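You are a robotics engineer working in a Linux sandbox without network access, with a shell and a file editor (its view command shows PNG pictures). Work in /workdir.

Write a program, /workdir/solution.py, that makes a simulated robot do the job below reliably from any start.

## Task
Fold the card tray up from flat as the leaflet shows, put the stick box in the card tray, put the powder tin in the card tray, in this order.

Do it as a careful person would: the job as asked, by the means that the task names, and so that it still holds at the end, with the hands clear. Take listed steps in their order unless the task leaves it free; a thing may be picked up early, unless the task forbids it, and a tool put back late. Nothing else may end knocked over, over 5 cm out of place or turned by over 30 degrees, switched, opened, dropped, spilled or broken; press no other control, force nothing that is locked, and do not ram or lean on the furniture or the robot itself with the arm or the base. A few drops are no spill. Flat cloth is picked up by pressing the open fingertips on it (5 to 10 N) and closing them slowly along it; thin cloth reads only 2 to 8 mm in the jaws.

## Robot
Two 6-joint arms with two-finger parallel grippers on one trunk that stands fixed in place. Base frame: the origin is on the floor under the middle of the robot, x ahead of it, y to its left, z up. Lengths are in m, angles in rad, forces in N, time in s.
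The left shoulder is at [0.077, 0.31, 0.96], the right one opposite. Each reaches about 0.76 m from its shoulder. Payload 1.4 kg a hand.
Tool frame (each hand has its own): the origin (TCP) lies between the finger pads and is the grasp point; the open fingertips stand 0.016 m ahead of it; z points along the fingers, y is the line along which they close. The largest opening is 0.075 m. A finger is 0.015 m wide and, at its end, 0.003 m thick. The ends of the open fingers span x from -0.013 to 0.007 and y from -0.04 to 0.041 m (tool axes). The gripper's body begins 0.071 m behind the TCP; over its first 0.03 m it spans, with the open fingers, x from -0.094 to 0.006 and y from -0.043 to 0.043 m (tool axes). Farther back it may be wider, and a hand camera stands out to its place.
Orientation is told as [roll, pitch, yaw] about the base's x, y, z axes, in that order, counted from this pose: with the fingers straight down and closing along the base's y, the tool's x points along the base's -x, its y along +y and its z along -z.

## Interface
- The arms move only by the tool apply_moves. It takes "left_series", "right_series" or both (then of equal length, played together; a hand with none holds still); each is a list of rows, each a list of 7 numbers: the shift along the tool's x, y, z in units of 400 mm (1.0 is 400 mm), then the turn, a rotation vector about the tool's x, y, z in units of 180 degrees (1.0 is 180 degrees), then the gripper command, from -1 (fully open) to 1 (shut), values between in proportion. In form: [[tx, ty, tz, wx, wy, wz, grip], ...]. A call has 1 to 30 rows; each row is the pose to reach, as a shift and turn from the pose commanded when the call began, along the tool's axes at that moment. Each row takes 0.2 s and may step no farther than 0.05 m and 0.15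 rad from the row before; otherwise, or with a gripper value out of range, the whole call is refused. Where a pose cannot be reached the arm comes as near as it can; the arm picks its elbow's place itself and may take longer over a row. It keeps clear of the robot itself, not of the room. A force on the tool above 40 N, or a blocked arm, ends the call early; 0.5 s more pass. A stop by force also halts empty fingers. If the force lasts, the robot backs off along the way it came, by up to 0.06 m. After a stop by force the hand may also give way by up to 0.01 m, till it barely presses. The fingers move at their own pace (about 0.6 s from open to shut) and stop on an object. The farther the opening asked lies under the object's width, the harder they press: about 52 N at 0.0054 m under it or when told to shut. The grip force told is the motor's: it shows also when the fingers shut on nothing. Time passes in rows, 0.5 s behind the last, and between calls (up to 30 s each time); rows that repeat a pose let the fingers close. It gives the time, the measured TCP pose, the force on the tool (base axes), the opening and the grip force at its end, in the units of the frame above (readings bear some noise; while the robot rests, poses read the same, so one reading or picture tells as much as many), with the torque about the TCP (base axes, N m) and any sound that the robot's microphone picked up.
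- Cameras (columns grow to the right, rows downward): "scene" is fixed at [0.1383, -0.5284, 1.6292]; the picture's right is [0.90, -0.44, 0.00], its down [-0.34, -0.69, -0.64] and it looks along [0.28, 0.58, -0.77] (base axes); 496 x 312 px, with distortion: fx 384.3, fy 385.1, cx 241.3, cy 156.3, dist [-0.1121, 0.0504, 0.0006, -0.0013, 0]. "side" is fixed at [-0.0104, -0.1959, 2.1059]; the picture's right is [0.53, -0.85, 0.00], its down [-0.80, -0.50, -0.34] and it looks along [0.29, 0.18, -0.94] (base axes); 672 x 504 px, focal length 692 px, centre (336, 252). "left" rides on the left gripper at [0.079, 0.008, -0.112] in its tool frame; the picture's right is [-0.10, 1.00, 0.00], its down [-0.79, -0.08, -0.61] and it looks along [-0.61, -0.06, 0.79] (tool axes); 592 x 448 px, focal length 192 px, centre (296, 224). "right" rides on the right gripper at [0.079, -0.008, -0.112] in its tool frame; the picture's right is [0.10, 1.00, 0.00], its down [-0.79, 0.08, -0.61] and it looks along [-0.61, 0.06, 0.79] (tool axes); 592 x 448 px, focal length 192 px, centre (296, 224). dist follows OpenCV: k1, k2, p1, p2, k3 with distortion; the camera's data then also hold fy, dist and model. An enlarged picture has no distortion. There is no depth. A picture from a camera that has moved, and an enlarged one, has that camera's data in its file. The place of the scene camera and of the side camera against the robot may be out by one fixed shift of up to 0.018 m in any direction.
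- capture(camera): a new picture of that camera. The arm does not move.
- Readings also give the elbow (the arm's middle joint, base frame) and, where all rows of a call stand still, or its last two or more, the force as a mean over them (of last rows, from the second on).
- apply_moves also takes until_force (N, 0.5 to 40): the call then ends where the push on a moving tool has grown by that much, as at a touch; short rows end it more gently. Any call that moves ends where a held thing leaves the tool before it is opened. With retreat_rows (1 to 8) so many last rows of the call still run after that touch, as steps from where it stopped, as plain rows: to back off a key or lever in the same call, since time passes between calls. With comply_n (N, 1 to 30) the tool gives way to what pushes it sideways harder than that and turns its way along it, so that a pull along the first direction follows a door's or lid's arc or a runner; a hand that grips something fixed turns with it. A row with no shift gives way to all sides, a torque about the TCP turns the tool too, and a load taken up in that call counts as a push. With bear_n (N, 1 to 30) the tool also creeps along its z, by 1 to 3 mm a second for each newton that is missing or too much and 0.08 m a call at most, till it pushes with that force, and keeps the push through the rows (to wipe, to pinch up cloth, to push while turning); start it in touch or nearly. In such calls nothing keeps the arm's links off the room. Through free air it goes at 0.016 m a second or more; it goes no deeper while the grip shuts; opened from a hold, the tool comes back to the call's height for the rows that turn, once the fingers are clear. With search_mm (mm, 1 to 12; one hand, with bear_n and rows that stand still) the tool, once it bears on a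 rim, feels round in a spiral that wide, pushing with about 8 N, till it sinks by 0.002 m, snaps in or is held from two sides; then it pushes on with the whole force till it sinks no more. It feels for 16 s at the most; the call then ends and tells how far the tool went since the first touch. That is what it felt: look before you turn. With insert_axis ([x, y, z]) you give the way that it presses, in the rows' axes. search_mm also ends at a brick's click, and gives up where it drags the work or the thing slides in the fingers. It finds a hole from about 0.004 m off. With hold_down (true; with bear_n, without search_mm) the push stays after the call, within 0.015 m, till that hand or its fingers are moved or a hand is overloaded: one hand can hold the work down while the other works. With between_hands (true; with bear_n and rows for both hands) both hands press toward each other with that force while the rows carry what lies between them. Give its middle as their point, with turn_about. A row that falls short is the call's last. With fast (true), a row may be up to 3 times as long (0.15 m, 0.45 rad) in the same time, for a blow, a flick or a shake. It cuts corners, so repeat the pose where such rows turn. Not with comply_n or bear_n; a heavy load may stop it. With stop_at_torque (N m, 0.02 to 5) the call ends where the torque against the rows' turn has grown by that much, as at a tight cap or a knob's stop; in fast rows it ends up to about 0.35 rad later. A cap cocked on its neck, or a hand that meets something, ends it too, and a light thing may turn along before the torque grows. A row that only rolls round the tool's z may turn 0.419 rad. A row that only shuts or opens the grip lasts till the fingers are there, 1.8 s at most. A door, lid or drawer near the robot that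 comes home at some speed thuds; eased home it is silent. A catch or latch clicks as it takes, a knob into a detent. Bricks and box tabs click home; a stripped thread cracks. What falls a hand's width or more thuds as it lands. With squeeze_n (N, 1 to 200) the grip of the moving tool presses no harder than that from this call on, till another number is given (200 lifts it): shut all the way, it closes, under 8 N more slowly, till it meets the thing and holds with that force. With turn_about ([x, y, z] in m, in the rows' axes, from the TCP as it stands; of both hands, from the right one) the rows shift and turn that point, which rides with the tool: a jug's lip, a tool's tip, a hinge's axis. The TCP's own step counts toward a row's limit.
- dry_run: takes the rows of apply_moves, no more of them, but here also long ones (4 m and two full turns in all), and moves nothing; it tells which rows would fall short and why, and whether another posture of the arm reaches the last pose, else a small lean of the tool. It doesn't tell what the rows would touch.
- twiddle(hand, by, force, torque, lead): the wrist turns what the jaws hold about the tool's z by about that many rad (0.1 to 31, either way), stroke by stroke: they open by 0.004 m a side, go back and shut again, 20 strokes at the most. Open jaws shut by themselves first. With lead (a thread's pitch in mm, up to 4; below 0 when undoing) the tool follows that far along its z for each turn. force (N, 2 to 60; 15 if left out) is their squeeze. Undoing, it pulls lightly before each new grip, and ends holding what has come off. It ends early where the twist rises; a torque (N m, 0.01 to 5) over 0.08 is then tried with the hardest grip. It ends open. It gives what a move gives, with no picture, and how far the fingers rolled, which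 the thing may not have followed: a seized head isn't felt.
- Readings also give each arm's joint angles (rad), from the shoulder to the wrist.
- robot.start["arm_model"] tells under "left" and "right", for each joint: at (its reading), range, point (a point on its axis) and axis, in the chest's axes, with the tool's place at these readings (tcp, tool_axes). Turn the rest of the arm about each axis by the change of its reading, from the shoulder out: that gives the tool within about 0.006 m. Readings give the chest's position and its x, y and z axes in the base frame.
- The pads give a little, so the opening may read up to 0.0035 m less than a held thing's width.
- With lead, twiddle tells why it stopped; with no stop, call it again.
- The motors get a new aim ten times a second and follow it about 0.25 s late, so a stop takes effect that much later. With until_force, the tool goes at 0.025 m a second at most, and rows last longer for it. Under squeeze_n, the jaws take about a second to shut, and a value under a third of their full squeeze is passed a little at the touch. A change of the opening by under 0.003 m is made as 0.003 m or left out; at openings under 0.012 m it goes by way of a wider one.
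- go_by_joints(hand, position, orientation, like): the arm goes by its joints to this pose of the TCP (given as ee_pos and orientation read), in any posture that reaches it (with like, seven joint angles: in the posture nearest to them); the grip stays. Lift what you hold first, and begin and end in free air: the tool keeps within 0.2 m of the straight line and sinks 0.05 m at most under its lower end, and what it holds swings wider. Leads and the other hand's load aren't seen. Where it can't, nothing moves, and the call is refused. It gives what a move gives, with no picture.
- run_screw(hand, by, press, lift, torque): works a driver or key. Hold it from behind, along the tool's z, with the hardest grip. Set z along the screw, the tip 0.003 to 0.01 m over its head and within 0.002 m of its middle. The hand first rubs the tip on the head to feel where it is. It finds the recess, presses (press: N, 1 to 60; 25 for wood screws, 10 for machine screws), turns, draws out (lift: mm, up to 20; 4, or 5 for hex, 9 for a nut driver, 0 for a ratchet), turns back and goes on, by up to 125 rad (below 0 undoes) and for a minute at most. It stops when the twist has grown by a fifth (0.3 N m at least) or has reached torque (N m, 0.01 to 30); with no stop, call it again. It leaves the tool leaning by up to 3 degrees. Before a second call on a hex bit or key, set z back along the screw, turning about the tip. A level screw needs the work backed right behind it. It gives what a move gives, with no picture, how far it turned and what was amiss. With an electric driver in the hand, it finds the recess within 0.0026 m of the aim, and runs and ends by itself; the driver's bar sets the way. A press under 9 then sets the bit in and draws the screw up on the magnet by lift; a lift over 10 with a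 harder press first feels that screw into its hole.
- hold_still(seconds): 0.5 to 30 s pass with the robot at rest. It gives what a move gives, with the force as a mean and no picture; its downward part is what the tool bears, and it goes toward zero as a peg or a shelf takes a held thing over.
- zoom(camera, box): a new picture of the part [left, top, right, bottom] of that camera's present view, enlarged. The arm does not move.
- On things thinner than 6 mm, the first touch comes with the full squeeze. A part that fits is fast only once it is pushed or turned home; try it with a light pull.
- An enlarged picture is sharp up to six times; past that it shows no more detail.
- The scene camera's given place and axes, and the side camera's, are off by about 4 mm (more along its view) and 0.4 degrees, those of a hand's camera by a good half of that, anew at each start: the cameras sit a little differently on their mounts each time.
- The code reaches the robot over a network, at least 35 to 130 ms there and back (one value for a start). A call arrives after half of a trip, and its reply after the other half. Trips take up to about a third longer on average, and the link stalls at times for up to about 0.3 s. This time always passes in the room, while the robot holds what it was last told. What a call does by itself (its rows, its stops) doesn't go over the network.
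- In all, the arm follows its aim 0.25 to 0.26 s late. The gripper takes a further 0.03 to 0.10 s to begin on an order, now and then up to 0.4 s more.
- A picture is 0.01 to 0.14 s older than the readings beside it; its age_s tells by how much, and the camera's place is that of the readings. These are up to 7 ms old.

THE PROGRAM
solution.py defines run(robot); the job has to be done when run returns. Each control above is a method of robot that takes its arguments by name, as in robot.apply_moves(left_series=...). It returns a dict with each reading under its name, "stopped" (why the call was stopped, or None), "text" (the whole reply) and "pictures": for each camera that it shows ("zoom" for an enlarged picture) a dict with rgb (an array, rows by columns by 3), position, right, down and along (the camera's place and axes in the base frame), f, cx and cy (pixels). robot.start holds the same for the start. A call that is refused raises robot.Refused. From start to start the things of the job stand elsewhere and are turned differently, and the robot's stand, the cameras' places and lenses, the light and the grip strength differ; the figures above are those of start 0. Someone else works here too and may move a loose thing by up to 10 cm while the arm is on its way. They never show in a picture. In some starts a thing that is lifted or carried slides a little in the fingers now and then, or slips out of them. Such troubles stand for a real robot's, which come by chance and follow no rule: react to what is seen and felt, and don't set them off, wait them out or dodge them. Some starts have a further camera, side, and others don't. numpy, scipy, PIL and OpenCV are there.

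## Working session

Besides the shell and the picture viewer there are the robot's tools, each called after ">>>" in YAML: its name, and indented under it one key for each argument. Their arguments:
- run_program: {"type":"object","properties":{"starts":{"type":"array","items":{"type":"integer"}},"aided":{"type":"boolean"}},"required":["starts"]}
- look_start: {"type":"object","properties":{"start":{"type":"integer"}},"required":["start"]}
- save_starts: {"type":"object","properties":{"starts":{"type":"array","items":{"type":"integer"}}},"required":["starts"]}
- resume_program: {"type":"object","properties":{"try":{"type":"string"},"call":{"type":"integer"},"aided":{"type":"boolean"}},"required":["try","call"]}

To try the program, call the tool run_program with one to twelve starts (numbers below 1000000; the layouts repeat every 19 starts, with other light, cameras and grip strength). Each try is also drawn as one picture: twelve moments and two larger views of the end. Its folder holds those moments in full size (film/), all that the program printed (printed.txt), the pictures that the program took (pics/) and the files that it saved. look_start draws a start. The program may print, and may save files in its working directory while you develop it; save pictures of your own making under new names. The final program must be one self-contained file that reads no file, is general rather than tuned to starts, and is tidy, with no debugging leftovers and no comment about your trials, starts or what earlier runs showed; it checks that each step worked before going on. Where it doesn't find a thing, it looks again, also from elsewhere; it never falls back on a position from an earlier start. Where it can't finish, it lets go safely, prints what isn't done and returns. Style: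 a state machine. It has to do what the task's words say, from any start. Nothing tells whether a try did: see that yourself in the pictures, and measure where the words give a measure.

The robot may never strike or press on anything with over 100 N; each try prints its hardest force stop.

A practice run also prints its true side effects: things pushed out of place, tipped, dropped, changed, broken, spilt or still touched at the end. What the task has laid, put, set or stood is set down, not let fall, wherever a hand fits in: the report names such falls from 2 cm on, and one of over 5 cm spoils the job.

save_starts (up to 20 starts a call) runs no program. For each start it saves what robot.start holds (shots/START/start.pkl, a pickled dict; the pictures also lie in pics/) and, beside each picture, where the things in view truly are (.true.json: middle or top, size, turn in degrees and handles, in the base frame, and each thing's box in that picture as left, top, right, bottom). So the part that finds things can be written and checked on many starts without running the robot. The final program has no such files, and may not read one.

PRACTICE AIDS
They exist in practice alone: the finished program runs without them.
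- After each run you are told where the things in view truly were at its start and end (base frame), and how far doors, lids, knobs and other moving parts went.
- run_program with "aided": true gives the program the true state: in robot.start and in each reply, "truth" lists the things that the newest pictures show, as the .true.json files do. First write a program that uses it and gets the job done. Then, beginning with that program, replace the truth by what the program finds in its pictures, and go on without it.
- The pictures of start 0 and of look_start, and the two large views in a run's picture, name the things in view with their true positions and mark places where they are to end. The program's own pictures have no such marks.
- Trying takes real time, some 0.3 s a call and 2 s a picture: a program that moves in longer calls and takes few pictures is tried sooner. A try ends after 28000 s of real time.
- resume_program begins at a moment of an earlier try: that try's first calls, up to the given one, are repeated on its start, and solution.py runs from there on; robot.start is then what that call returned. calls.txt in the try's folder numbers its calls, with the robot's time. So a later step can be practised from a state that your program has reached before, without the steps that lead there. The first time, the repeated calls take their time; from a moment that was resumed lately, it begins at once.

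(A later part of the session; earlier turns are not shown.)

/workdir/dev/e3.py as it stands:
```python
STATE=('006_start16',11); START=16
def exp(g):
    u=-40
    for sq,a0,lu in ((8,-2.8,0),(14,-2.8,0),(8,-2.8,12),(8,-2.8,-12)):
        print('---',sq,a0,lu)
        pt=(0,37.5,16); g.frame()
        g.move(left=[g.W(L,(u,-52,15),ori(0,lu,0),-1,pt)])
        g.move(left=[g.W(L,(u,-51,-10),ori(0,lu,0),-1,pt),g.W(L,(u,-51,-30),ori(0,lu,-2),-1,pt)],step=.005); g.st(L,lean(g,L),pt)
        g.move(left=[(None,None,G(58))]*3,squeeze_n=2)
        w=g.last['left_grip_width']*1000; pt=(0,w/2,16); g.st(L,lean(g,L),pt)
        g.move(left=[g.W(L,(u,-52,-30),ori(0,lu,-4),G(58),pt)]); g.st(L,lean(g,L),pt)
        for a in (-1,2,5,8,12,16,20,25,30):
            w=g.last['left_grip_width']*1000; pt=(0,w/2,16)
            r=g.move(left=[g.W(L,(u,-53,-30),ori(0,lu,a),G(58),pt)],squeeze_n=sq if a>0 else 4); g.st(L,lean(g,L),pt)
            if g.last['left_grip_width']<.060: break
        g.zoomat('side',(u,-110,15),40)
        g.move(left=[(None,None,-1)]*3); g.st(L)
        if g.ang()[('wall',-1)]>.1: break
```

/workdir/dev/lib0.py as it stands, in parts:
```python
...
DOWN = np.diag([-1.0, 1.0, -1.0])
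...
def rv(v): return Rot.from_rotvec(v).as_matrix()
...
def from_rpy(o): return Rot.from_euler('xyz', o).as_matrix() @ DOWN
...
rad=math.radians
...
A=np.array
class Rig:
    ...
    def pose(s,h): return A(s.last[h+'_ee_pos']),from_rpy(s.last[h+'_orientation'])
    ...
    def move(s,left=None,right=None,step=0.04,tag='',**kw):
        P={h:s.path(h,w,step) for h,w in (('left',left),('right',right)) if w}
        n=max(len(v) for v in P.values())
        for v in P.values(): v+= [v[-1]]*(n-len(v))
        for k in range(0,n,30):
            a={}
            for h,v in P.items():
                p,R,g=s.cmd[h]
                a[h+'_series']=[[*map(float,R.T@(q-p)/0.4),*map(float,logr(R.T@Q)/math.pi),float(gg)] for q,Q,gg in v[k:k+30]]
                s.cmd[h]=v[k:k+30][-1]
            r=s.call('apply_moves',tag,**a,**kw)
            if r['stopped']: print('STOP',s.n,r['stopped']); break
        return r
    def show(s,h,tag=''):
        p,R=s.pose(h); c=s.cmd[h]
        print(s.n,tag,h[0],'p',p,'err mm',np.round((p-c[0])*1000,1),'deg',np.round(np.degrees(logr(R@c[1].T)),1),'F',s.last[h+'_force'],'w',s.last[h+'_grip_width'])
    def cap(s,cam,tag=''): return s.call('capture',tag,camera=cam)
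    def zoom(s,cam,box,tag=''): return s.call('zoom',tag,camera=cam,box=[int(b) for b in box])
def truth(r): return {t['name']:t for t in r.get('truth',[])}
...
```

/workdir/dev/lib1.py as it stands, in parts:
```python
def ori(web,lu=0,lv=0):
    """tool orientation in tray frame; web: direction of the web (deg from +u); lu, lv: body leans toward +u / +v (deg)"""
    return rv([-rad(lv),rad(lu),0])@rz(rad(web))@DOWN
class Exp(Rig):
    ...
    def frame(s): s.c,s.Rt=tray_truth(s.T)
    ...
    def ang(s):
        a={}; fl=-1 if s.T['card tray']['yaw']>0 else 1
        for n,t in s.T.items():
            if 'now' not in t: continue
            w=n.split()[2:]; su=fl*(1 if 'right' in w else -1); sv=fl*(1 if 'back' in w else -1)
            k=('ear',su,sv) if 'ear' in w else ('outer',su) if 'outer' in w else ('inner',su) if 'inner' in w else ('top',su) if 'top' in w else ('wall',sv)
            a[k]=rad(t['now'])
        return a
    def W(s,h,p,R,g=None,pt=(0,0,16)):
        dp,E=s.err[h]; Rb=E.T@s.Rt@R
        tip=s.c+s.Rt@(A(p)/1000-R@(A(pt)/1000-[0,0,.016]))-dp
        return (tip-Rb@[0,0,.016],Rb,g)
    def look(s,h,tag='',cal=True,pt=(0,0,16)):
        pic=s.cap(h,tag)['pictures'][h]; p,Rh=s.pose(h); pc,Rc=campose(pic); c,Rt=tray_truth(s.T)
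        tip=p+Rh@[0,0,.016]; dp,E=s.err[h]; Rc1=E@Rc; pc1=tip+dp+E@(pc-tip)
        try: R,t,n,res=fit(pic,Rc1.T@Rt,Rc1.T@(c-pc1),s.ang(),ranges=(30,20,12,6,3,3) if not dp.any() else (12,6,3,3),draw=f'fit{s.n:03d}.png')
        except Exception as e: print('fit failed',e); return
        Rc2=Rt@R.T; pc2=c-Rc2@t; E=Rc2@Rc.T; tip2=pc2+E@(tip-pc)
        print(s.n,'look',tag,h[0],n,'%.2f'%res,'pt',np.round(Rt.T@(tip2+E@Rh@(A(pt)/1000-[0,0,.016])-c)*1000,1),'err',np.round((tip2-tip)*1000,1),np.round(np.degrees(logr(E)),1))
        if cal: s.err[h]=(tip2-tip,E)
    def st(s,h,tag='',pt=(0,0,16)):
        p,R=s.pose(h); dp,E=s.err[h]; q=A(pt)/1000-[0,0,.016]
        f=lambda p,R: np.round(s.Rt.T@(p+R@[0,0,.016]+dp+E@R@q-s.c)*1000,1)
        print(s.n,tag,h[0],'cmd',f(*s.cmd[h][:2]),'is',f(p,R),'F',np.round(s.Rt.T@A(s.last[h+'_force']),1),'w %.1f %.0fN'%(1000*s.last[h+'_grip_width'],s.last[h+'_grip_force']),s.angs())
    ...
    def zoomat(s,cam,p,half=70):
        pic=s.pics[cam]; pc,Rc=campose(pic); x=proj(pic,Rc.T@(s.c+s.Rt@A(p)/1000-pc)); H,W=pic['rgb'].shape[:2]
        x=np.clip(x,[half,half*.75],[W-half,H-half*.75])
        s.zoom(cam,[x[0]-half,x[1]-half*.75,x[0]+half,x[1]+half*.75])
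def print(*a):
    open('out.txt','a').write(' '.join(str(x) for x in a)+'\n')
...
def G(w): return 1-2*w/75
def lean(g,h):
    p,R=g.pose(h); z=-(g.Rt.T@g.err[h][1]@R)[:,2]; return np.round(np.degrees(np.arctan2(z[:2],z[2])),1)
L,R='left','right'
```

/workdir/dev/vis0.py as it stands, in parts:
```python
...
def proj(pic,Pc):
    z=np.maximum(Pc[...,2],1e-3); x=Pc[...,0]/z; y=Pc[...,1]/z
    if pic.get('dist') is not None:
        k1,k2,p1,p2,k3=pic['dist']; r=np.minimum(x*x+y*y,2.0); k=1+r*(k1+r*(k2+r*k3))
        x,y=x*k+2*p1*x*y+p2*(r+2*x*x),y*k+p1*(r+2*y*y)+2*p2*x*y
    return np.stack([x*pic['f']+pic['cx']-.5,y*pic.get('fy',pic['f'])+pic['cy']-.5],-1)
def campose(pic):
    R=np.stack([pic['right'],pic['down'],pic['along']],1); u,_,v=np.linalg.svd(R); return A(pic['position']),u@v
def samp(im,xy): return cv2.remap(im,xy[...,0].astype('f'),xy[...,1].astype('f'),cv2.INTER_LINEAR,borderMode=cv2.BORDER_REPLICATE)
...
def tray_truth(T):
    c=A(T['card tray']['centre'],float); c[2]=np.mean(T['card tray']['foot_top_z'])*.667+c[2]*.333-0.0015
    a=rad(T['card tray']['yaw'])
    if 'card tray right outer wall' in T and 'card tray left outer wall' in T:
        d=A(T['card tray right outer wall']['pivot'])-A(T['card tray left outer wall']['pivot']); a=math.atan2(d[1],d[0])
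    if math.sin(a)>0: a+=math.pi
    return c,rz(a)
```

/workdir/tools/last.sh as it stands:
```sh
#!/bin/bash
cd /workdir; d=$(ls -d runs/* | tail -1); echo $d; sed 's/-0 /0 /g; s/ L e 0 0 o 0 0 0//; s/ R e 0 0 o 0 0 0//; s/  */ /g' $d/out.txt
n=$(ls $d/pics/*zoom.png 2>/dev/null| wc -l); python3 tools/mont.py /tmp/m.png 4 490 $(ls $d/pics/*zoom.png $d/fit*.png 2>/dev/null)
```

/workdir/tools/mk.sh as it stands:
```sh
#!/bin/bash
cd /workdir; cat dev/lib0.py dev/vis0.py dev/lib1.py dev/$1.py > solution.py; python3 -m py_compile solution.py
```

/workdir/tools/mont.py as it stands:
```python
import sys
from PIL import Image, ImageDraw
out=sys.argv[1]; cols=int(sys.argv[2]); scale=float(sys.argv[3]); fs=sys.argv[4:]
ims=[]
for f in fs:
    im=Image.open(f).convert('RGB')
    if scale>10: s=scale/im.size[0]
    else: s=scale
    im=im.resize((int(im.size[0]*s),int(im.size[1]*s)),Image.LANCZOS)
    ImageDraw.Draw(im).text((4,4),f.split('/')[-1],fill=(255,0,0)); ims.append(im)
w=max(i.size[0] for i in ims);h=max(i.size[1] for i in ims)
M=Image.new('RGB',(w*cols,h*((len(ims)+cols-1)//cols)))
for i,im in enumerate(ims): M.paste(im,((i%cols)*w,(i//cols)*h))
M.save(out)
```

```bash
cd /workdir; python3 - <<'E'
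s=open('dev/lib0.py').read()
s=s.replace("if r['stopped']: print('STOP',s.n,r['stopped']); break","""if r['stopped']:
                print('STOP',s.n,r['stopped'])
                for h in P: s.cmd[h]=(*s.pose(h),s.cmd[h][2])
                s.log[-1]['cmd']=dict(s.cmd)
                break""")
open('dev/lib0.py','w').write(s)
E
sed -i 's/,-30)/,-19)/g' dev/e3.py; tools/mk.sh e3
```

```text
(no output)
```

>>> resume_program:
  try: "006_start16"
  call: 11
  aided: true

```text
start 16: the program ran to its end; ended at 59 s after 32 calls; force stops 2, the hardest at 40 N; side effects: none; picture: runs/010_start16/film.png
truly, at the start (base frame, m): card tray middle [0.376, 0.059, 0.743], turned -70.0 degrees; stick box middle [0.294, 0.352, 0.753], turned 146.0 degrees; card tray inside top [0.379, 0.06, 0.745], turned -70.0 degrees; powder tin middle [0.504, -0.207, 0.764], turned -92.0 degrees; card tray left outer wall middle [0.329, 0.189, 0.743], turned to 0.0 degrees (shut 90.0, open 0.0); card tray left wall top middle [0.319, 0.219, 0.743], turned to 0.0 degrees (shut 90.0, open 0.0); card tray left inner wall middle [0.308, 0.249, 0.743], turned to 0.0 degrees (shut 90.0, open 0.0); card tray left back ear middle [0.419, 0.217, 0.743], turned to 0.0 degrees (shut 90.0, open 0.0); card tray left front ear middle [0.242, 0.154, 0.743], turned to 0.0 degrees (shut 90.0, open 0.0); card tray back wall middle [0.466, 0.091, 0.743], turned to 0.0 degrees (shut 90.0, open 0.0); card tray front wall middle [0.285, 0.027, 0.743], turned to 0.0 degrees (shut 90.0, open 0.0); leaflet middle [0.62, 0.127, 0.874], turned -80.0 degrees; card tray right outer wall middle [0.422, -0.071, 0.743], turned to 0.0 degrees (shut 90.0, open 0.0); card tray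 right back ear middle [0.51, -0.036, 0.743], turned to 0.0 degrees (shut 90.0, open 0.0); card tray right front ear middle [0.332, -0.1, 0.743], turned to 0.0 degrees (shut 90.0, open 0.0); card tray right wall top middle [0.433, -0.101, 0.743], turned to 0.0 degrees (shut 90.0, open 0.0)
truly, at the end (base frame, m): card tray middle [0.412, 0.07, 0.743], turned -79.0 degrees; stick box middle [0.294, 0.352, 0.753], turned 146.0 degrees; card tray inside top [0.416, 0.071, 0.745], turned -79.0 degrees; powder tin middle [0.504, -0.207, 0.764], turned -92.0 degrees; card tray front wall middle [0.318, 0.052, 0.743], turned to 0.0 degrees (shut 90.0, open 0.0); card tray left front ear middle [0.295, 0.185, 0.743], turned to 0.0 degrees (shut 90.0, open 0.0); card tray right front ear middle [0.345, -0.08, 0.743], turned to 0.0 degrees (shut 90.0, open 0.0); card tray left outer wall middle [0.387, 0.205, 0.743], turned to 0.0 degrees (shut 90.0, open 0.0); card tray right outer wall middle [0.438, -0.065, 0.743], turned to 0.0 degrees (shut 90.0, open 0.0); card tray left wall top middle [0.381, 0.237, 0.743], turned to 0.0 degrees (shut 90.0, open 0.0); card tray back wall middle [0.506, 0.088, 0.743], turned to -0.0 degrees (shut 90.0, open 0.0); card tray right wall top middle [0.444, -0.097, 0.743], turned to 0.0 degrees (shut 90.0, open 0.0); card tray left inner wall middle [0.375, 0.268, 0.743], turned to 0.0 degrees (shut 90.0, open 0.0); card tray left back ear middle [0.48, 0.22, 0.743], turned to 0.0 degrees (shut 90.0, open 0.0); card tray right inner wall middle [0.45, -0.128, 0.743], turned to 0.0 degrees (shut 90.0, open 0.0); card tray right back ear middle [0.53, -0.045, 0.743], turned to 0.0 degrees (shut 90.0, open 0.0)
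truly, parts that move: card tray left outer wall turns from 90 (shut) to 0 (open) degrees: 0 at the start, 0 to 0 on the way, 0 at the end; card tray left wall top turns from 90 (shut) to 0 (open) degrees: 0 at the start, 0 to 0 on the way, 0 at the end; card tray left inner wall turns from 90 (shut) to 0 (open) degrees: 0 at the start, 0 to 0 on the way, 0 at the end; card tray left back ear turns from 90 (shut) to 0 (open) degrees: 0 at the start, 0 to 0.1 on the way, 0 at the end; card tray left front ear turns from 90 (shut) to 0 (open) degrees: 0 at the start, 0 to 0.1 on the way, 0 at the end; card tray back wall turns from 90 (shut) to 0 (open) degrees: 0 at the start, 0 to 0 on the way, -0 at the end; card tray front wall turns from 90 (shut) to 0 (open) degrees: 0 at the start, 0 to 11 on the way, 0 at the end; card tray right outer wall turns from 90 (shut) to 0 (open) degrees: 0 at the start, 0 to 0 on the way, 0 at the end
```

```bash
cd /workdir; tools/last.sh
```

```text
runs/010_start16
--- 8 -2.8 0
STOP 13 stopped in row 9 (left hand): the force on the tool passed its limit at 40 N (the readings are from after the stop); the commanded pose is now the measured one
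13 [ 0.6 -0.8] l cmd [-41. -52.4 5. ] is [-41. -52.4 5. ] F [ 0.5 0.5 -1. ] w 74.9 0N | W 0 0 | [0 0 0] -0.2 t0
14 [ 0.1 -0.8] l cmd [-41. -61.3 4.9] is [-39.7 -60.7 4.4] F [-1.1 -0.7 0.8] w 57.2 0N | W 0 0 | [1 8 0] -1.1 t0
15 [ 0.5 -2.6] l cmd [-40. -52. -19.] is [-39.1 -58.8 3.5] F [ 0.2 -1.8 13.5] w 56.9 0N | W 0 0 | [1 8 0] -1.3 t0
16 [ 0.6 -1.5] l cmd [-40. -53. -19.] is [-39.2 -59.3 3.1] F [-0.8 -7.3 16.8] w 56.9 0N | W 1 0 | [1 8 0] -1.3 t0
18 l cmd [-40. -81.4 -19.5] is [-40.4 -88.6 4.5] F [ 0.4 -0.5 0.9] w 74.9 0N | W 1 0 | [1 8 0] -1.3 t0
--- 14 -2.8 0
20 [ 0.1 -2. ] l cmd [-40. -51. -19.] is [-38.7 -50.8 3.3] F [-1.3 -2.7 14. ] w 74.9 0N | W 0 0 | [0 0 0] 0.3 t0
21 [ 0.3 -2.1] l cmd [-40. -52.2 -19. ] is [-38.7 -53.2 3.4] F [ 0.8 -0.7 14.8] w 72.5 3N | W 0 0 | [0 0 0] 0.3 t0
22 [ 0.1 -2.4] l cmd [-40. -52. -19.] is [-37.9 -55.8 3.7] F [ 2.5 0.6 15.8] w 68.4 2N | W 0 0 | [0 1 0] 0.3 t0
23 [ 0.5 -1.5] l cmd [-40. -53. -19.] is [-38.3 -58.2 3.4] F [-2.7 -6.2 14.8] w 62.9 6N | W 1 0 | [0 2 0] 0.0 t0
24 [0.5 1.6] l cmd [-40. -53. -19.] is [-38.1 -60.8 3.3] F [-3.4 -5.9 14.1] w 62.7 14N | W 4 0 | [0 2 0] 0.0 t0
25 [0.7 5.2] l cmd [-40. -53. -19.] is [-38.1 -60.8 3.4] F [-4.2 -6.2 14.4] w 62.4 14N | W 8 0 | [0 2 0] 0.0 t0
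26 [0.5 7.9] l cmd [-40. -53. -19.] is [-38.2 -60.9 3.9] F [-1.6 -6.3 12.5] w 62.1 12N | W 11 0 | [0 2 0] 0.0 t0
27 [-0.1 12.6] l cmd [-40. -53. -19.] is [-38.1 -61.6 3.8] F [-0.4 -3.1 12.5] w 58.0 0N | W 0 0 | [0 2 0] -0.3 t0
29 l cmd [-40. -83.4 -12.5] is [-38.8 -96.2 14.5] F [ 1. -0.7 1.4] w 74.9 0N | W 0 0 | [0 4 0] -0.1 t0
--- 8 -2.8 12
31 [12.3 -2. ] l cmd [-40. -51. -19.] is [-38.8 -51.6 6.2] F [-0.6 -0.6 11.7] w 74.9 0N | W 0 0 | [0 3 0] -0.8 t0
32 [12.4 -2.1] l cmd [-40. -52.3 -19. ] is [-38.9 -52.8 6.2] F [-0.8 -1.4 11.5] w 72.3 1N | W 0 0 | [1 2 0] -0.8 t0
33 [12.6 -2.8] l cmd [-40. -52. -19.] is [-38.1 -55.6 6.9] F [ 7.3 1.1 12.8] w 62.9 3N | W 0 0 | [1 2 0] -0.6 t0
34 [12.9 -1.2] l cmd [-40. -53. -19.] is [-38.4 -61.1 6.2] F [ 1.1 -4.9 10.1] w 57.2 8N | W 1 0 | [1 3 0] -0.6 t0
36 l cmd [-40.1 -84.4 -19.5] is [-40.7 -94.5 8.3] F [-0.5 -0.8 1.8] w 74.9 0N | W 2 0 | [0 3 0] -0.8 t0
--- 8 -2.8 -12
STOP 38 stopped in row 9 (left hand): the force on the tool passed its limit at 40 N (the readings are from after the stop); the commanded pose is now the measured one
38 [-13.1 -0.9] l cmd [-33.6 -49.3 4. ] is [-33.6 -49.3 4. ] F [0.1 0.4 0.8] w 74.9 0N | W 0 0 | [0 3 0] -0.3 t0
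39 [-13.2 -0.8] l cmd [-33.5 -58.8 3.8] is [-33.1 -59.1 4.3] F [ 1.8 1.3 -1.3] w 55.9 0N | W 0 0 | [ 0 10 0] -2.2 t0
40 [-17. -5.] l cmd [-40. -52. -19.] is [-14.4 -46.6 5.4] F [-4.7 -2.6 18.3] w 59.0 0N | W 0 0 | [ 0 22 0] -6.8 t0
41 [-17.1 -2.5] l cmd [-40. -53. -19.] is [-14.5 -46.1 3.3] F [ 0.7 -0.8 14.1] w 58.5 0N | W 0 0 | [ 0 22 0] -6.7 t0
43 l cmd [-39.9 -82.5 -19.5] is [-14. -70.2 3. ] F [-2.7 -1.6 14. ] w 74.6 0N | W 0 0 | [ 0 22 0] -6.7 t0
```

```bash
cd /workdir; cat > dev/e3.py <<'E'
STATE=('010_start16',26); START=16
def exp(g):
    u=-40
    g.zoomat('side',(u,-125,12),20); g.zoomat('side',(u,-64,5),20); g.zoom('left',[300,170,360,215])
    p0,R0,_=g.cmd[L]; piv=p0+R0@[0,.031,.016]
    for a in (1.5,3,4.5,6,8,10,13,16,20,25):
        D=rv(-g.Rt[:,0]*rad(a))
        r=g.move(left=[(piv+D@(p0-piv),D@R0,G(58))],squeeze_n=7); g.st(L,lean(g,L),(0,31,16))
        if a in (3,10): g.zoomat('side',(u,-125,12+a),20)
        if g.last['left_grip_width']<.059: break
    g.zoomat('side',(u,-110,15),40)
    g.move(left=[(None,None,-1)]*3); g.st(L)
E
tools/mk.sh e3; sed -i 's#^n=.*#python3 tools/mont.py /tmp/m.png 4 490 $(ls $d/pics/*zoom.png 2>/dev/null | tail -${1:-8}) $(ls $d/fit*.png 2>/dev/null | tail -${2:-4})#' tools/last.sh
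```

```text
(no output)
```

>>> resume_program:
  try: "010_start16"
  call: 26
  aided: true

```text
start 16: the program ran to its end; ended at 35 s after 6 calls; force stops 1, the hardest at 40 N; side effects: card tray is still touched; picture: runs/011_start16/film.png
truly, at the start (base frame, m): card tray middle [0.376, 0.059, 0.743], turned -70.0 degrees; stick box middle [0.294, 0.352, 0.753], turned 146.0 degrees; card tray inside top [0.379, 0.06, 0.745], turned -70.0 degrees; powder tin middle [0.504, -0.207, 0.764], turned -92.0 degrees; card tray left outer wall middle [0.329, 0.189, 0.743], turned to 0.0 degrees (shut 90.0, open 0.0); card tray left wall top middle [0.319, 0.219, 0.743], turned to 0.0 degrees (shut 90.0, open 0.0); card tray left inner wall middle [0.308, 0.249, 0.743], turned to 0.0 degrees (shut 90.0, open 0.0); card tray left back ear middle [0.419, 0.217, 0.743], turned to 0.0 degrees (shut 90.0, open 0.0); card tray left front ear middle [0.242, 0.154, 0.743], turned to 0.0 degrees (shut 90.0, open 0.0); card tray back wall middle [0.466, 0.091, 0.743], turned to 0.0 degrees (shut 90.0, open 0.0); card tray front wall middle [0.285, 0.027, 0.743], turned to 0.0 degrees (shut 90.0, open 0.0); leaflet middle [0.62, 0.127, 0.874], turned -80.0 degrees; card tray right outer wall middle [0.422, -0.071, 0.743], turned to 0.0 degrees (shut 90.0, open 0.0); card tray right back ear middle [0.51, -0.036, 0.743], turned to 0.0 degrees (shut 90.0, open 0.0); card tray right front ear middle [0.332, -0.1, 0.743], turned to 0.0 degrees (shut 90.0, open 0.0); card tray right wall top middle [0.433, -0.101, 0.743], turned to 0.0 degrees (shut 90.0, open 0.0)
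truly, at the end (base frame, m): card tray middle [0.391, 0.063, 0.743], turned -72.0 degrees; stick box middle [0.294, 0.352, 0.753], turned 146.0 degrees; card tray inside top [0.394, 0.064, 0.745], turned -72.0 degrees; powder tin middle [0.504, -0.207, 0.764], turned -92.0 degrees; card tray front wall middle [0.299, 0.033, 0.743], turned to 0.0 degrees (shut 90.0, open 0.0); card tray left front ear middle [0.259, 0.162, 0.743], turned to 0.0 degrees (shut 90.0, open 0.0); card tray left outer wall middle [0.348, 0.193, 0.743], turned to 0.0 degrees (shut 90.0, open 0.0); card tray left wall top middle [0.338, 0.224, 0.743], turned to -0.0 degrees (shut 90.0, open 0.0); card tray right front ear middle [0.342, -0.095, 0.743], turned to 0.0 degrees (shut 90.0, open 0.0); card tray left inner wall middle [0.329, 0.255, 0.743], turned to -0.0 degrees (shut 90.0, open 0.0); card tray back wall middle [0.482, 0.092, 0.743], turned to 0.0 degrees (shut 90.0, open 0.0); card tray right outer wall middle [0.433, -0.068, 0.743], turned to 0.0 degrees (shut 90.0, open 0.0); card tray left back ear middle [0.439, 0.22, 0.743], turned to 0.0 degrees (shut 90.0, open 0.0); card tray right wall top middle [0.443, -0.099, 0.743], turned to 0.0 degrees (shut 90.0, open 0.0); card tray right back ear middle [0.522, -0.037, 0.743], turned to 0.0 degrees (shut 90.0, open 0.0); card tray right inner wall middle [0.452, -0.129, 0.743], turned to 0.0 degrees (shut 90.0, open 0.0)
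truly, parts that move: card tray left outer wall turns from 90 (shut) to 0 (open) degrees: 0 at the start, 0 to 0 on the way, 0 at the end; card tray left wall top turns from 90 (shut) to 0 (open) degrees: 0 at the start, 0 to 0 on the way, -0 at the end; card tray left inner wall turns from 90 (shut) to 0 (open) degrees: 0 at the start, 0 to 0 on the way, -0 at the end; card tray left back ear turns from 90 (shut) to 0 (open) degrees: 0 at the start, 0 to 0 on the way, 0 at the end; card tray left front ear turns from 90 (shut) to 0 (open) degrees: 0 at the start, 0 to 0.1 on the way, 0 at the end; card tray back wall turns from 90 (shut) to 0 (open) degrees: 0 at the start, 0 to 0 on the way, 0 at the end; card tray front wall turns from 90 (shut) to 0 (open) degrees: 0 at the start, 0 to 11 on the way, 0 at the end; card tray right outer wall turns from 90 (shut) to 0 (open) degrees: 0 at the start, 0 to 0 on the way, 0 at the end
```

```bash
cd /workdir; tools/last.sh 6; head -3 runs/010_start16/calls.txt; tail -2 runs/010_start16/calls.txt
```

```text
runs/011_start16
30 [-0.1 10. ] l cmd [-39.7 -55.4 -19. ] is [-37.5 -63.3 3.6] F [-1.5 -3.9 13.5] w 57.7 0N | W 0 0 | [1 3 0] -0.3 t0
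32 l cmd [-39.7 -86. -13.9] is [-37.8 -97.4 12.1] F [ 1.1 -0.6 0.9] w 74.9 0N | W 0 0 | [1 5 0] -0.3 t0
1 2.6 s apply_moves
2 4.7 s apply_moves
3 4.8 s capture
42 57.4 s zoom
43 58.8 s apply_moves
```

View /tmp/m.png

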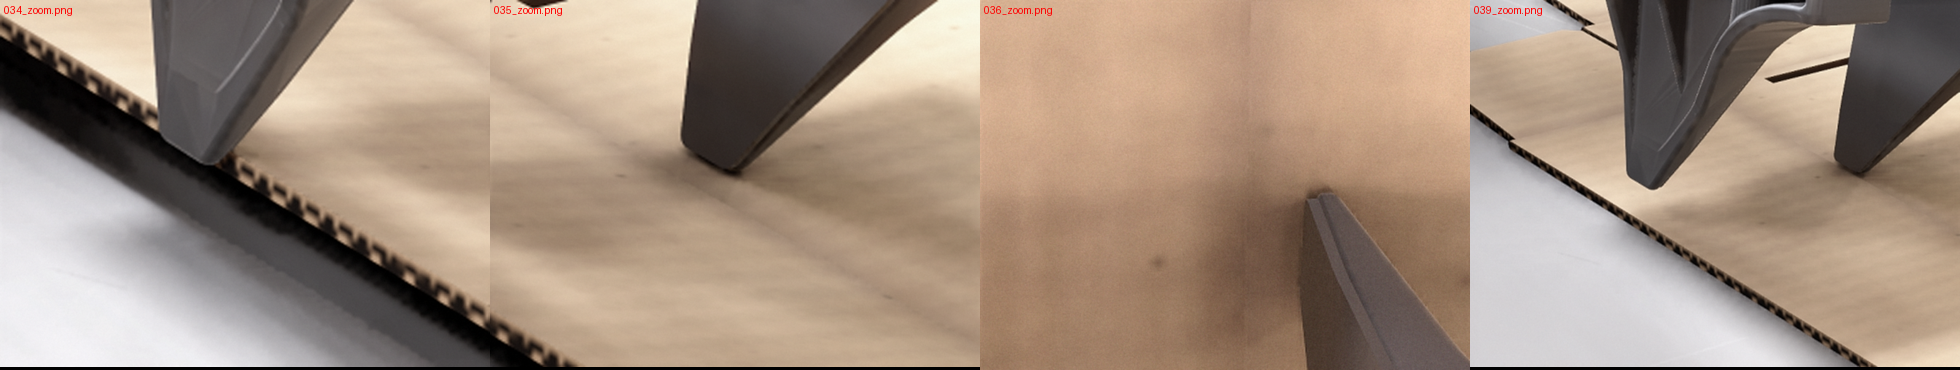

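```bash
cd /workdir; cat > /tmp/a.py <<'E'
exec(open('dev/lib0.py').read());exec(open('dev/vis0.py').read())
for run,a,b in (('006_start16',9,16),('007_start16',12,21),('010_start16',20,27)):
    L=pickle.load(open(f'runs/{run}/log.pkl','rb')); err=pickle.load(open(f'runs/{run}/err.pkl','rb'))['left']
    for e in L:
        r=e['r']
        if a<=e['n']<=b and 'left_ee_pos' in r:
            T=truth(r); c,Rt=tray_truth(T); R=Rt.T@err[1]@from_rpy(r['left_orientation']); w=r['left_grip_width']*1000
            th=T['card tray front wall']['now']; h=-R[2,1]*w+3
            print(run,e['n'],r['time_s'],'w',round(w,1),r['left_grip_force'],'wall',th,'tip h %.2f'%h,'bottom h %.2f'%(58.7*math.sin(rad(th))),'diff %.2f'%(h-58.7*math.sin(rad(th))))
E
python3 /tmp/a.py
```

```text
006_start16 9 8.9 w 74.9 0.1 wall 0.0 tip h 0.70 bottom h 0.00 diff 0.70
006_start16 12 15.5 w 72.5 3.5 wall -0.0 tip h 0.63 bottom h -0.00 diff 0.63
006_start16 14 16.8 w 72.5 3.6 wall 0.0 tip h 1.07 bottom h 0.00 diff 1.07
006_start16 15 17.9 w 72.3 2.8 wall 3.5 tip h 4.62 bottom h 3.58 diff 1.03
006_start16 16 19.6 w 59.3 0.0 wall 0.6 tip h 7.40 bottom h 0.61 diff 6.79
007_start16 12 9.9 w 74.9 0.1 wall 0.0 tip h 0.18 bottom h 0.00 diff 0.18
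007_start16 14 12.2 w 62.4 3.8 wall 0.1 tip h 0.33 bottom h 0.10 diff 0.23
007_start16 15 13.8 w 62.4 3.1 wall 1.6 tip h 1.95 bottom h 1.64 diff 0.31
007_start16 16 14.7 w 62.4 3.1 wall 3.8 tip h 4.26 bottom h 3.89 diff 0.37
007_start16 17 15.7 w 62.4 2.3 wall 5.9 tip h 6.26 bottom h 6.03 diff 0.22
007_start16 20 16.8 w 62.4 2.7 wall 8.9 tip h 9.99 bottom h 9.08 diff 0.91
007_start16 21 18.0 w 61.4 0.0 wall -0.0 tip h 14.33 bottom h -0.00 diff 14.33
010_start16 20 21.1 w 74.9 0.2 wall -0.0 tip h 0.45 bottom h -0.00 diff 0.45
010_start16 21 27.0 w 72.5 2.6 wall 0.0 tip h 0.38 bottom h 0.00 diff 0.38
010_start16 22 28.3 w 68.4 1.9 wall 0.0 tip h 0.11 bottom h 0.00 diff 0.11
010_start16 23 29.5 w 62.9 5.5 wall 0.7 tip h 1.35 bottom h 0.72 diff 0.64
010_start16 24 30.3 w 62.7 14.4 wall 4.1 tip h 4.74 bottom h 4.20 diff 0.54
010_start16 25 31.0 w 62.4 13.5 wall 8.1 tip h 8.66 bottom h 8.27 diff 0.39
010_start16 26 31.8 w 62.1 11.8 wall 11.0 tip h 11.53 bottom h 11.20 diff 0.33
010_start16 27 33.1 w 58.0 0.0 wall 0.0 tip h 15.66 bottom h 0.00 diff 15.66
```

```bash
cd /workdir; cat > dev/e3.py <<'E'
STATE=None; START=1
def exp(g):
    u=-40
    g.move(left=[g.W(L,(-130,60,150),ori(0),-1)],right=[((.3,-.4,.98),DOWN,-1)])
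    g.move(left=[g.W(L,(u,88,25),ori(0),-1)],step=.02); g.look(L)
    for sq,steps in ((12,(2,5,8,10,12,14,16,20,25,30)),(12,(2,5,8,10,12,14,16,20,25,30)),(12,(2,30)),(20,(2,8,14,20,30))):
        print('---',sq)
        pt=(0,-37.5,16); g.frame()
        g.move(left=[g.W(L,(u,51,15),ori(0,0,0),-1,pt)])
        g.move(left=[g.W(L,(u,51,-8),ori(0,0,0),-1,pt),g.W(L,(u,51,-22),ori(0,0,2.4),-1,pt)],step=.002); g.st(L,lean(g,L),pt)
        g.move(left=[(None,None,G(55))],squeeze_n=4); g.st(L,lean(g,L),pt)
        for a in steps:
            w=g.last['left_grip_width']*1000; pt=(0,-w/2,16)
            r=g.move(left=[g.W(L,(u,53,-22),ori(0,0,-a),G(55),pt)],squeeze_n=sq); g.st(L,(lean(g,L),np.round(g.Rt[:,0]@r['left_moment'],2),g.T['card tray back wall']['now']),pt)
            if g.last['left_grip_width']<.058: break
        g.zoomat('side',(u,110,15),40)
        g.move(left=[(None,None,-1)]); g.st(L)
        if g.ang()[('wall',1)]>.1: break
E
tools/mk.sh e3
```

```text
(no output)
```

>>> run_program:
  starts: [1]
  aided: true

```text
start 1: the program ran to its end; ended at 55 s after 27 calls; force stops 0; side effects: card tray is still touched; picture: runs/012_start1/film.png
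truly, at the start (base frame, m): card tray middle [0.328, 0.004, 0.75], turned -53.0 degrees; stick box middle [0.454, 0.35, 0.76], turned -176.0 degrees; card tray inside top [0.331, 0.007, 0.752], turned -53.0 degrees; powder tin middle [0.493, -0.265, 0.771], turned -172.0 degrees; card tray right front ear middle [0.332, -0.16, 0.75], turned to 0.0 degrees (shut 90.0, open 0.0); card tray front wall middle [0.251, -0.053, 0.75], turned to 0.0 degrees (shut 90.0, open 0.0); card tray right outer wall middle [0.41, -0.106, 0.75], turned to 0.0 degrees (shut 90.0, open 0.0); card tray right wall top middle [0.429, -0.132, 0.75], turned to 0.0 degrees (shut 90.0, open 0.0); card tray right inner wall middle [0.448, -0.158, 0.75], turned to 0.0 degrees (shut 90.0, open 0.0); card tray right back ear middle [0.484, -0.048, 0.75], turned to 0.0 degrees (shut 90.0, open 0.0); card tray back wall middle [0.405, 0.061, 0.75], turned to 0.0 degrees (shut 90.0, open 0.0); card tray left front ear middle [0.172, 0.056, 0.75], turned to 0.0 degrees (shut 90.0, open 0.0); card tray left outer wall middle [0.246, 0.115, 0.75], turned to 0.0 degrees (shut 90.0, open 0.0); card tray left wall top middle [0.227, 0.141, 0.75], turned to 0.0 degrees (shut 90.0, open 0.0); leaflet middle [0.624, -0.028, 0.881], turned -88.0 degrees; card tray left back ear middle [0.323, 0.169, 0.75], turned to 0.0 degrees (shut 90.0, open 0.0)
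truly, at the end (base frame, m): card tray middle [0.326, 0.001, 0.75], turned -53.0 degrees; stick box middle [0.454, 0.35, 0.76], turned -176.0 degrees; card tray inside top [0.329, 0.004, 0.752], turned -53.0 degrees; powder tin middle [0.493, -0.265, 0.771], turned -172.0 degrees; card tray back wall middle [0.403, 0.059, 0.75], turned to 0.0 degrees (shut 90.0, open 0.0); card tray left back ear middle [0.321, 0.166, 0.75], turned to 0.0 degrees (shut 90.0, open 0.0); card tray left outer wall middle [0.244, 0.112, 0.75], turned to 0.0 degrees (shut 90.0, open 0.0); card tray left wall top middle [0.225, 0.138, 0.75], turned to -0.0 degrees (shut 90.0, open 0.0); card tray right back ear middle [0.482, -0.05, 0.75], turned to 0.0 degrees (shut 90.0, open 0.0); card tray front wall middle [0.249, -0.056, 0.75], turned to 0.0 degrees (shut 90.0, open 0.0); card tray left inner wall middle [0.206, 0.163, 0.75], turned to -0.0 degrees (shut 90.0, open 0.0); card tray right outer wall middle [0.408, -0.109, 0.75], turned to 0.0 degrees (shut 90.0, open 0.0); card tray left front ear middle [0.17, 0.053, 0.75], turned to 0.0 degrees (shut 90.0, open 0.0); card tray right wall top middle [0.428, -0.135, 0.75], turned to -0.0 degrees (shut 90.0, open 0.0); card tray right front ear middle [0.331, -0.163, 0.75], turned to 0.0 degrees (shut 90.0, open 0.0); card tray right inner wall middle [0.447, -0.16, 0.75], turned to -0.0 degrees (shut 90.0, open 0.0)
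truly, parts that move: card tray right front ear turns from 90 (shut) to 0 (open) degrees: 0 at the start, 0 to 0 on the way, 0 at the end; card tray front wall turns from 90 (shut) to 0 (open) degrees: 0 at the start, 0 to 0 on the way, 0 at the end; card tray right outer wall turns from 90 (shut) to 0 (open) degrees: 0 at the start, 0 to 0 on the way, 0 at the end; card tray right wall top turns from 90 (shut) to 0 (open) degrees: 0 at the start, 0 to 0 on the way, -0 at the end; card tray right inner wall turns from 90 (shut) to 0 (open) degrees: 0 at the start, 0 to 0 on the way, -0 at the end; card tray right back ear turns from 90 (shut) to 0 (open) degrees: 0 at the start, 0 to 0 on the way, 0 at the end; card tray back wall turns from 90 (shut) to 0 (open) degrees: 0 at the start, 0 to 0 on the way, 0 at the end; card tray left front ear turns from 90 (shut) to 0 (open) degrees: 0 at the start, 0 to 0 on the way, 0 at the end
```

```bash
cd /workdir; tools/last.sh 6 | sed 's/np.float64//g; s/array//g; s/l cmd [^i]*is//'
```

```text
runs/012_start1
3 look l 89 0.18 pt [-46.5 80.2 29. ] err [-6.1 -0.2 0. ] [-1.2 -2.2 2.2]
--- 12
5 [-0.3 1.9]  [-38. 50.4 3.6] F [-3. -3. 10.8] w 74.9 0N | W 0 0 | [0 0 0] 0.0 t0
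6 [-0.1 1.7]  [-37.5 51. 3.7] F [-3.2 -1.3 10. ] w 66.8 3N | W 0 0 | [-1 -1 0] 0.0 t0
7 (([-0.4, -0.8]), (-0.36), 0.0)  [-37.4 50.8 3.2] F [ 1.4 0.9 10.1] w 54.9 0N | W 0 0 | [0 0 0] -0.2 t0
9  [-37.1 92. 4.7] F [1.1 2.2 9.6] w 74.6 0N | W 0 0 | [-1 -1 0] 0.0 t0
--- 12
11 [-0.1 1.9]  [-38.4 52.6 3.6] F [-3.8 -0.6 12.2] w 74.6 0N | W 0 0 | [0 0 0] 0.0 t0
12 [-0.3 2.1]  [-38.3 52.3 3.7] F [-1.6 0.1 9.3] w 72.8 6N | W 0 0 | [0 0 0] 0.0 t0
13 (([-0.5, -0.5]), (-0.39), 0.0)  [-37.3 49.4 3.4] F [ 6.3 1.6 10.6] w 56.7 0N | W 0 0 | [1 1 0] 0.0 t0
15  [-37.5 92.7 4.9] F [ 1.7 2.3 10.5] w 74.4 0N | W 0 0 | [1 1 0] -0.2 t0
--- 12
17 [-0.8 1.4]  [-37.1 52.3 3.6] F [-3.7 -1.5 10.7] w 74.6 0N | W 0 0 | [0 0 0] 0.2 t0
18 [-0.9 1.6]  [-36.4 52. 3.7] F [-2.7 -1.8 10.7] w 55.9 1N | W 0 0 | [0 0 0] 0.2 t0
19 (([-0.9, -2.5]), (-0.43), -0.0)  [-36.3 59.7 2.9] F [-1.6 2.3 13.4] w 55.6 0N | W 0 0 | [0 0 0] 0.2 t0
21  [-35.8 94.3 6. ] F [ 2.3 3.9 12.7] w 74.1 0N | W 0 0 | [ 0 -1 0] 0.2 t0
--- 20
23 [0.3 1.9]  [-41.6 50.2 3.8] F [-4.1 -2.5 10.3] w 74.6 0N | W 0 0 | [ 0 -1 0] 0.2 t0
24 [0.3 1.9]  [-41.2 51.1 3.9] F [-4.5 -0.5 11.2] w 68.4 3N | W 0 0 | [ 0 -1 0] 0.2 t0
25 (([ 0.3, -0.5]), (-0.41), 0.0)  [-40.7 50.8 3.2] F [-1.1 0.7 11.4] w 56.7 0N | W 0 0 | [ 1 -1 0] 0.0 t0
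27  [-40.3 92.3 5.1] F [ 2.6 1.5 12.5] w 74.4 0N | W 0 0 | [ 1 -2 0] 0.4 t0
```

```bash
cd /workdir
cat > /tmp/a.py <<'E'
exec(open('dev/lib0.py').read());exec(open('dev/vis0.py').read())
ims=[]
X,Y=np.meshgrid(np.arange(1.0,0,-.0026),np.arange(.6,-.6,-.003),indexing='ij')
import json,glob
for s in range(19):
    d=pickle.load(open(f'shots/{s}/start.pkl','rb')); pic=d['pictures']['scene' if s in (1,2,16) else 'side']
    T={t['name']:t for f in glob.glob(f'shots/{s}/pics/*.true.json') for t in json.load(open(f))['things']}
    X,Y=np.meshgrid(np.arange(1.0,0.05,-.003),np.arange(.6,-.6,-.003),indexing='ij')
    pc,Rc=campose(pic); P=np.stack([X,Y,0*X+T['card tray']['centre'][2]],-1)
    im=samp(pic['rgb'],proj(pic,(P-pc)@Rc))[...,::-1].copy()
    for x in np.arange(.1,1,.1):
        for y in np.arange(-.5,.6,.1): cv2.circle(im,(int((.6-y)/.003),int((1-x)/.003)),2 if abs(y)<.01 or abs(x-.5)<.01 else 1,(0,0,255),-1)
    cv2.putText(im,str(s),(5,25),0,.9,(0,0,255),2); ims.append(im)
    o=[]
    for h in ('left','right'):
        p=A(d[h+'_ee_pos']);R=from_rpy(d[h+'_orientation']);pc,Rc=campose(d['pictures'][h]); o+= [np.round(p,2),np.round(R.T@(pc-p)*1000,1)]
    print(s,*o,d['pictures'][h]['f'],np.round((R.T@Rc)[:,2],3))
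ims.append(ims[0]*0)
cv2.imwrite('/tmp/m.png',np.vstack([np.hstack(ims[i:i+5]) for i in range(0,20,5)]))
E
python3 /tmp/a.py
```

```text
0 [0.27 0.46 0.97] [  79.6    7.6 -111.3] [ 0.26 -0.47  1.01] [  78.3   -7.5 -111.5] 192.1 [-0.609  0.059  0.791]
1 [0.26 0.47 1.02] [  79.7    7.5 -111.6] [ 0.32 -0.1   0.96] [  78.1   -6.9 -111.2] 192.1 [-0.609  0.059  0.791]
2 [0.29 0.42 0.95] [  79.6    7.5 -111.4] [ 0.29 -0.17  0.99] [  78.3   -7.  -111.2] 192.1 [-0.609  0.06   0.791]
3 [0.32 0.23 1.  ] [  79.6    7.9 -111.6] [ 0.3  -0.41  0.95] [  78.5   -7.4 -111.2] 192.1 [-0.61  0.06  0.79]
4 [0.29 0.16 0.98] [  79.5    7.6 -111.1] [ 0.29 -0.43  0.96] [  78.2   -7.2 -111.3] 192.1 [-0.608  0.06   0.791]
5 [0.36 0.17 0.95] [  79.8    7.5 -111.3] [ 0.26 -0.47  0.98] [  78.6   -7.4 -111.4] 192.1 [-0.61   0.059  0.79 ]
6 [0.33 0.23 0.95] [  79.8    7.4 -111.3] [ 0.28 -0.43  0.99] [  78.5   -7.5 -111.2] 192.1 [-0.61   0.06   0.791]
7 [0.2  0.52 1.02] [  79.7    7.7 -111.4] [ 0.3  -0.39  0.95] [  78.3   -6.9 -111.3] 192.1 [-0.609  0.058  0.791]
8 [0.26 0.08 1.01] [  79.6    7.4 -111.3] [ 0.31 -0.11  0.95] [  78.    -7.4 -111.4] 192.1 [-0.608  0.061  0.791]
9 [0.28 0.43 0.95] [  79.9    7.7 -111.7] [ 0.23 -0.5   0.96] [  78.6   -7.3 -111.6] 192.1 [-0.61  0.06  0.79]
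10 [0.32 0.29 0.99] [  79.8    7.4 -111.6] [ 0.4  -0.3   0.88] [  78.5   -7.  -111.6] 192.1 [-0.609  0.058  0.791]
11 [0.25 0.47 0.97] [  79.7    7.7 -111.7] [ 0.34 -0.51  0.95] [  78.    -7.5 -111.1] 192.1 [-0.609  0.061  0.791]
12 [0.28 0.28 0.96] [  80.1    7.3 -111.4] [ 0.3  -0.39  0.95] [  78.2   -7.3 -111.4] 192.1 [-0.61  0.06  0.79]
13 [0.32 0.11 0.95] [  79.9    7.6 -111.4] [ 0.35 -0.19  0.95] [  78.6   -7.  -111. ] 192.1 [-0.609  0.059  0.791]
14 [0.32 0.53 0.95] [  79.7    7.4 -111.5] [ 0.27 -0.46  1.  ] [  78.4   -7.1 -111.2] 192.1 [-0.609  0.06   0.791]
15 [0.34 0.51 0.95] [  79.9    7.7 -111.3] [ 0.31 -0.13  0.99] [  78.4   -7.2 -111.1] 192.1 [-0.609  0.06   0.791]
16 [0.34 0.21 0.95] [  79.9    7.6 -111.6] [ 0.36 -0.48  0.95] [  78.5   -7.4 -111. ] 192.1 [-0.609  0.06   0.791]
17 [0.27 0.07 1.01] [  79.8    7.8 -111.4] [ 0.3  -0.25  0.95] [  78.7   -7.3 -111.4] 192.1 [-0.609  0.059  0.791]
18 [0.34 0.52 0.95] [  79.9    7.8 -111.4] [ 0.26 -0.47  1.  ] [  78.4   -7.2 -111.2] 192.1 [-0.609  0.059  0.791]
```

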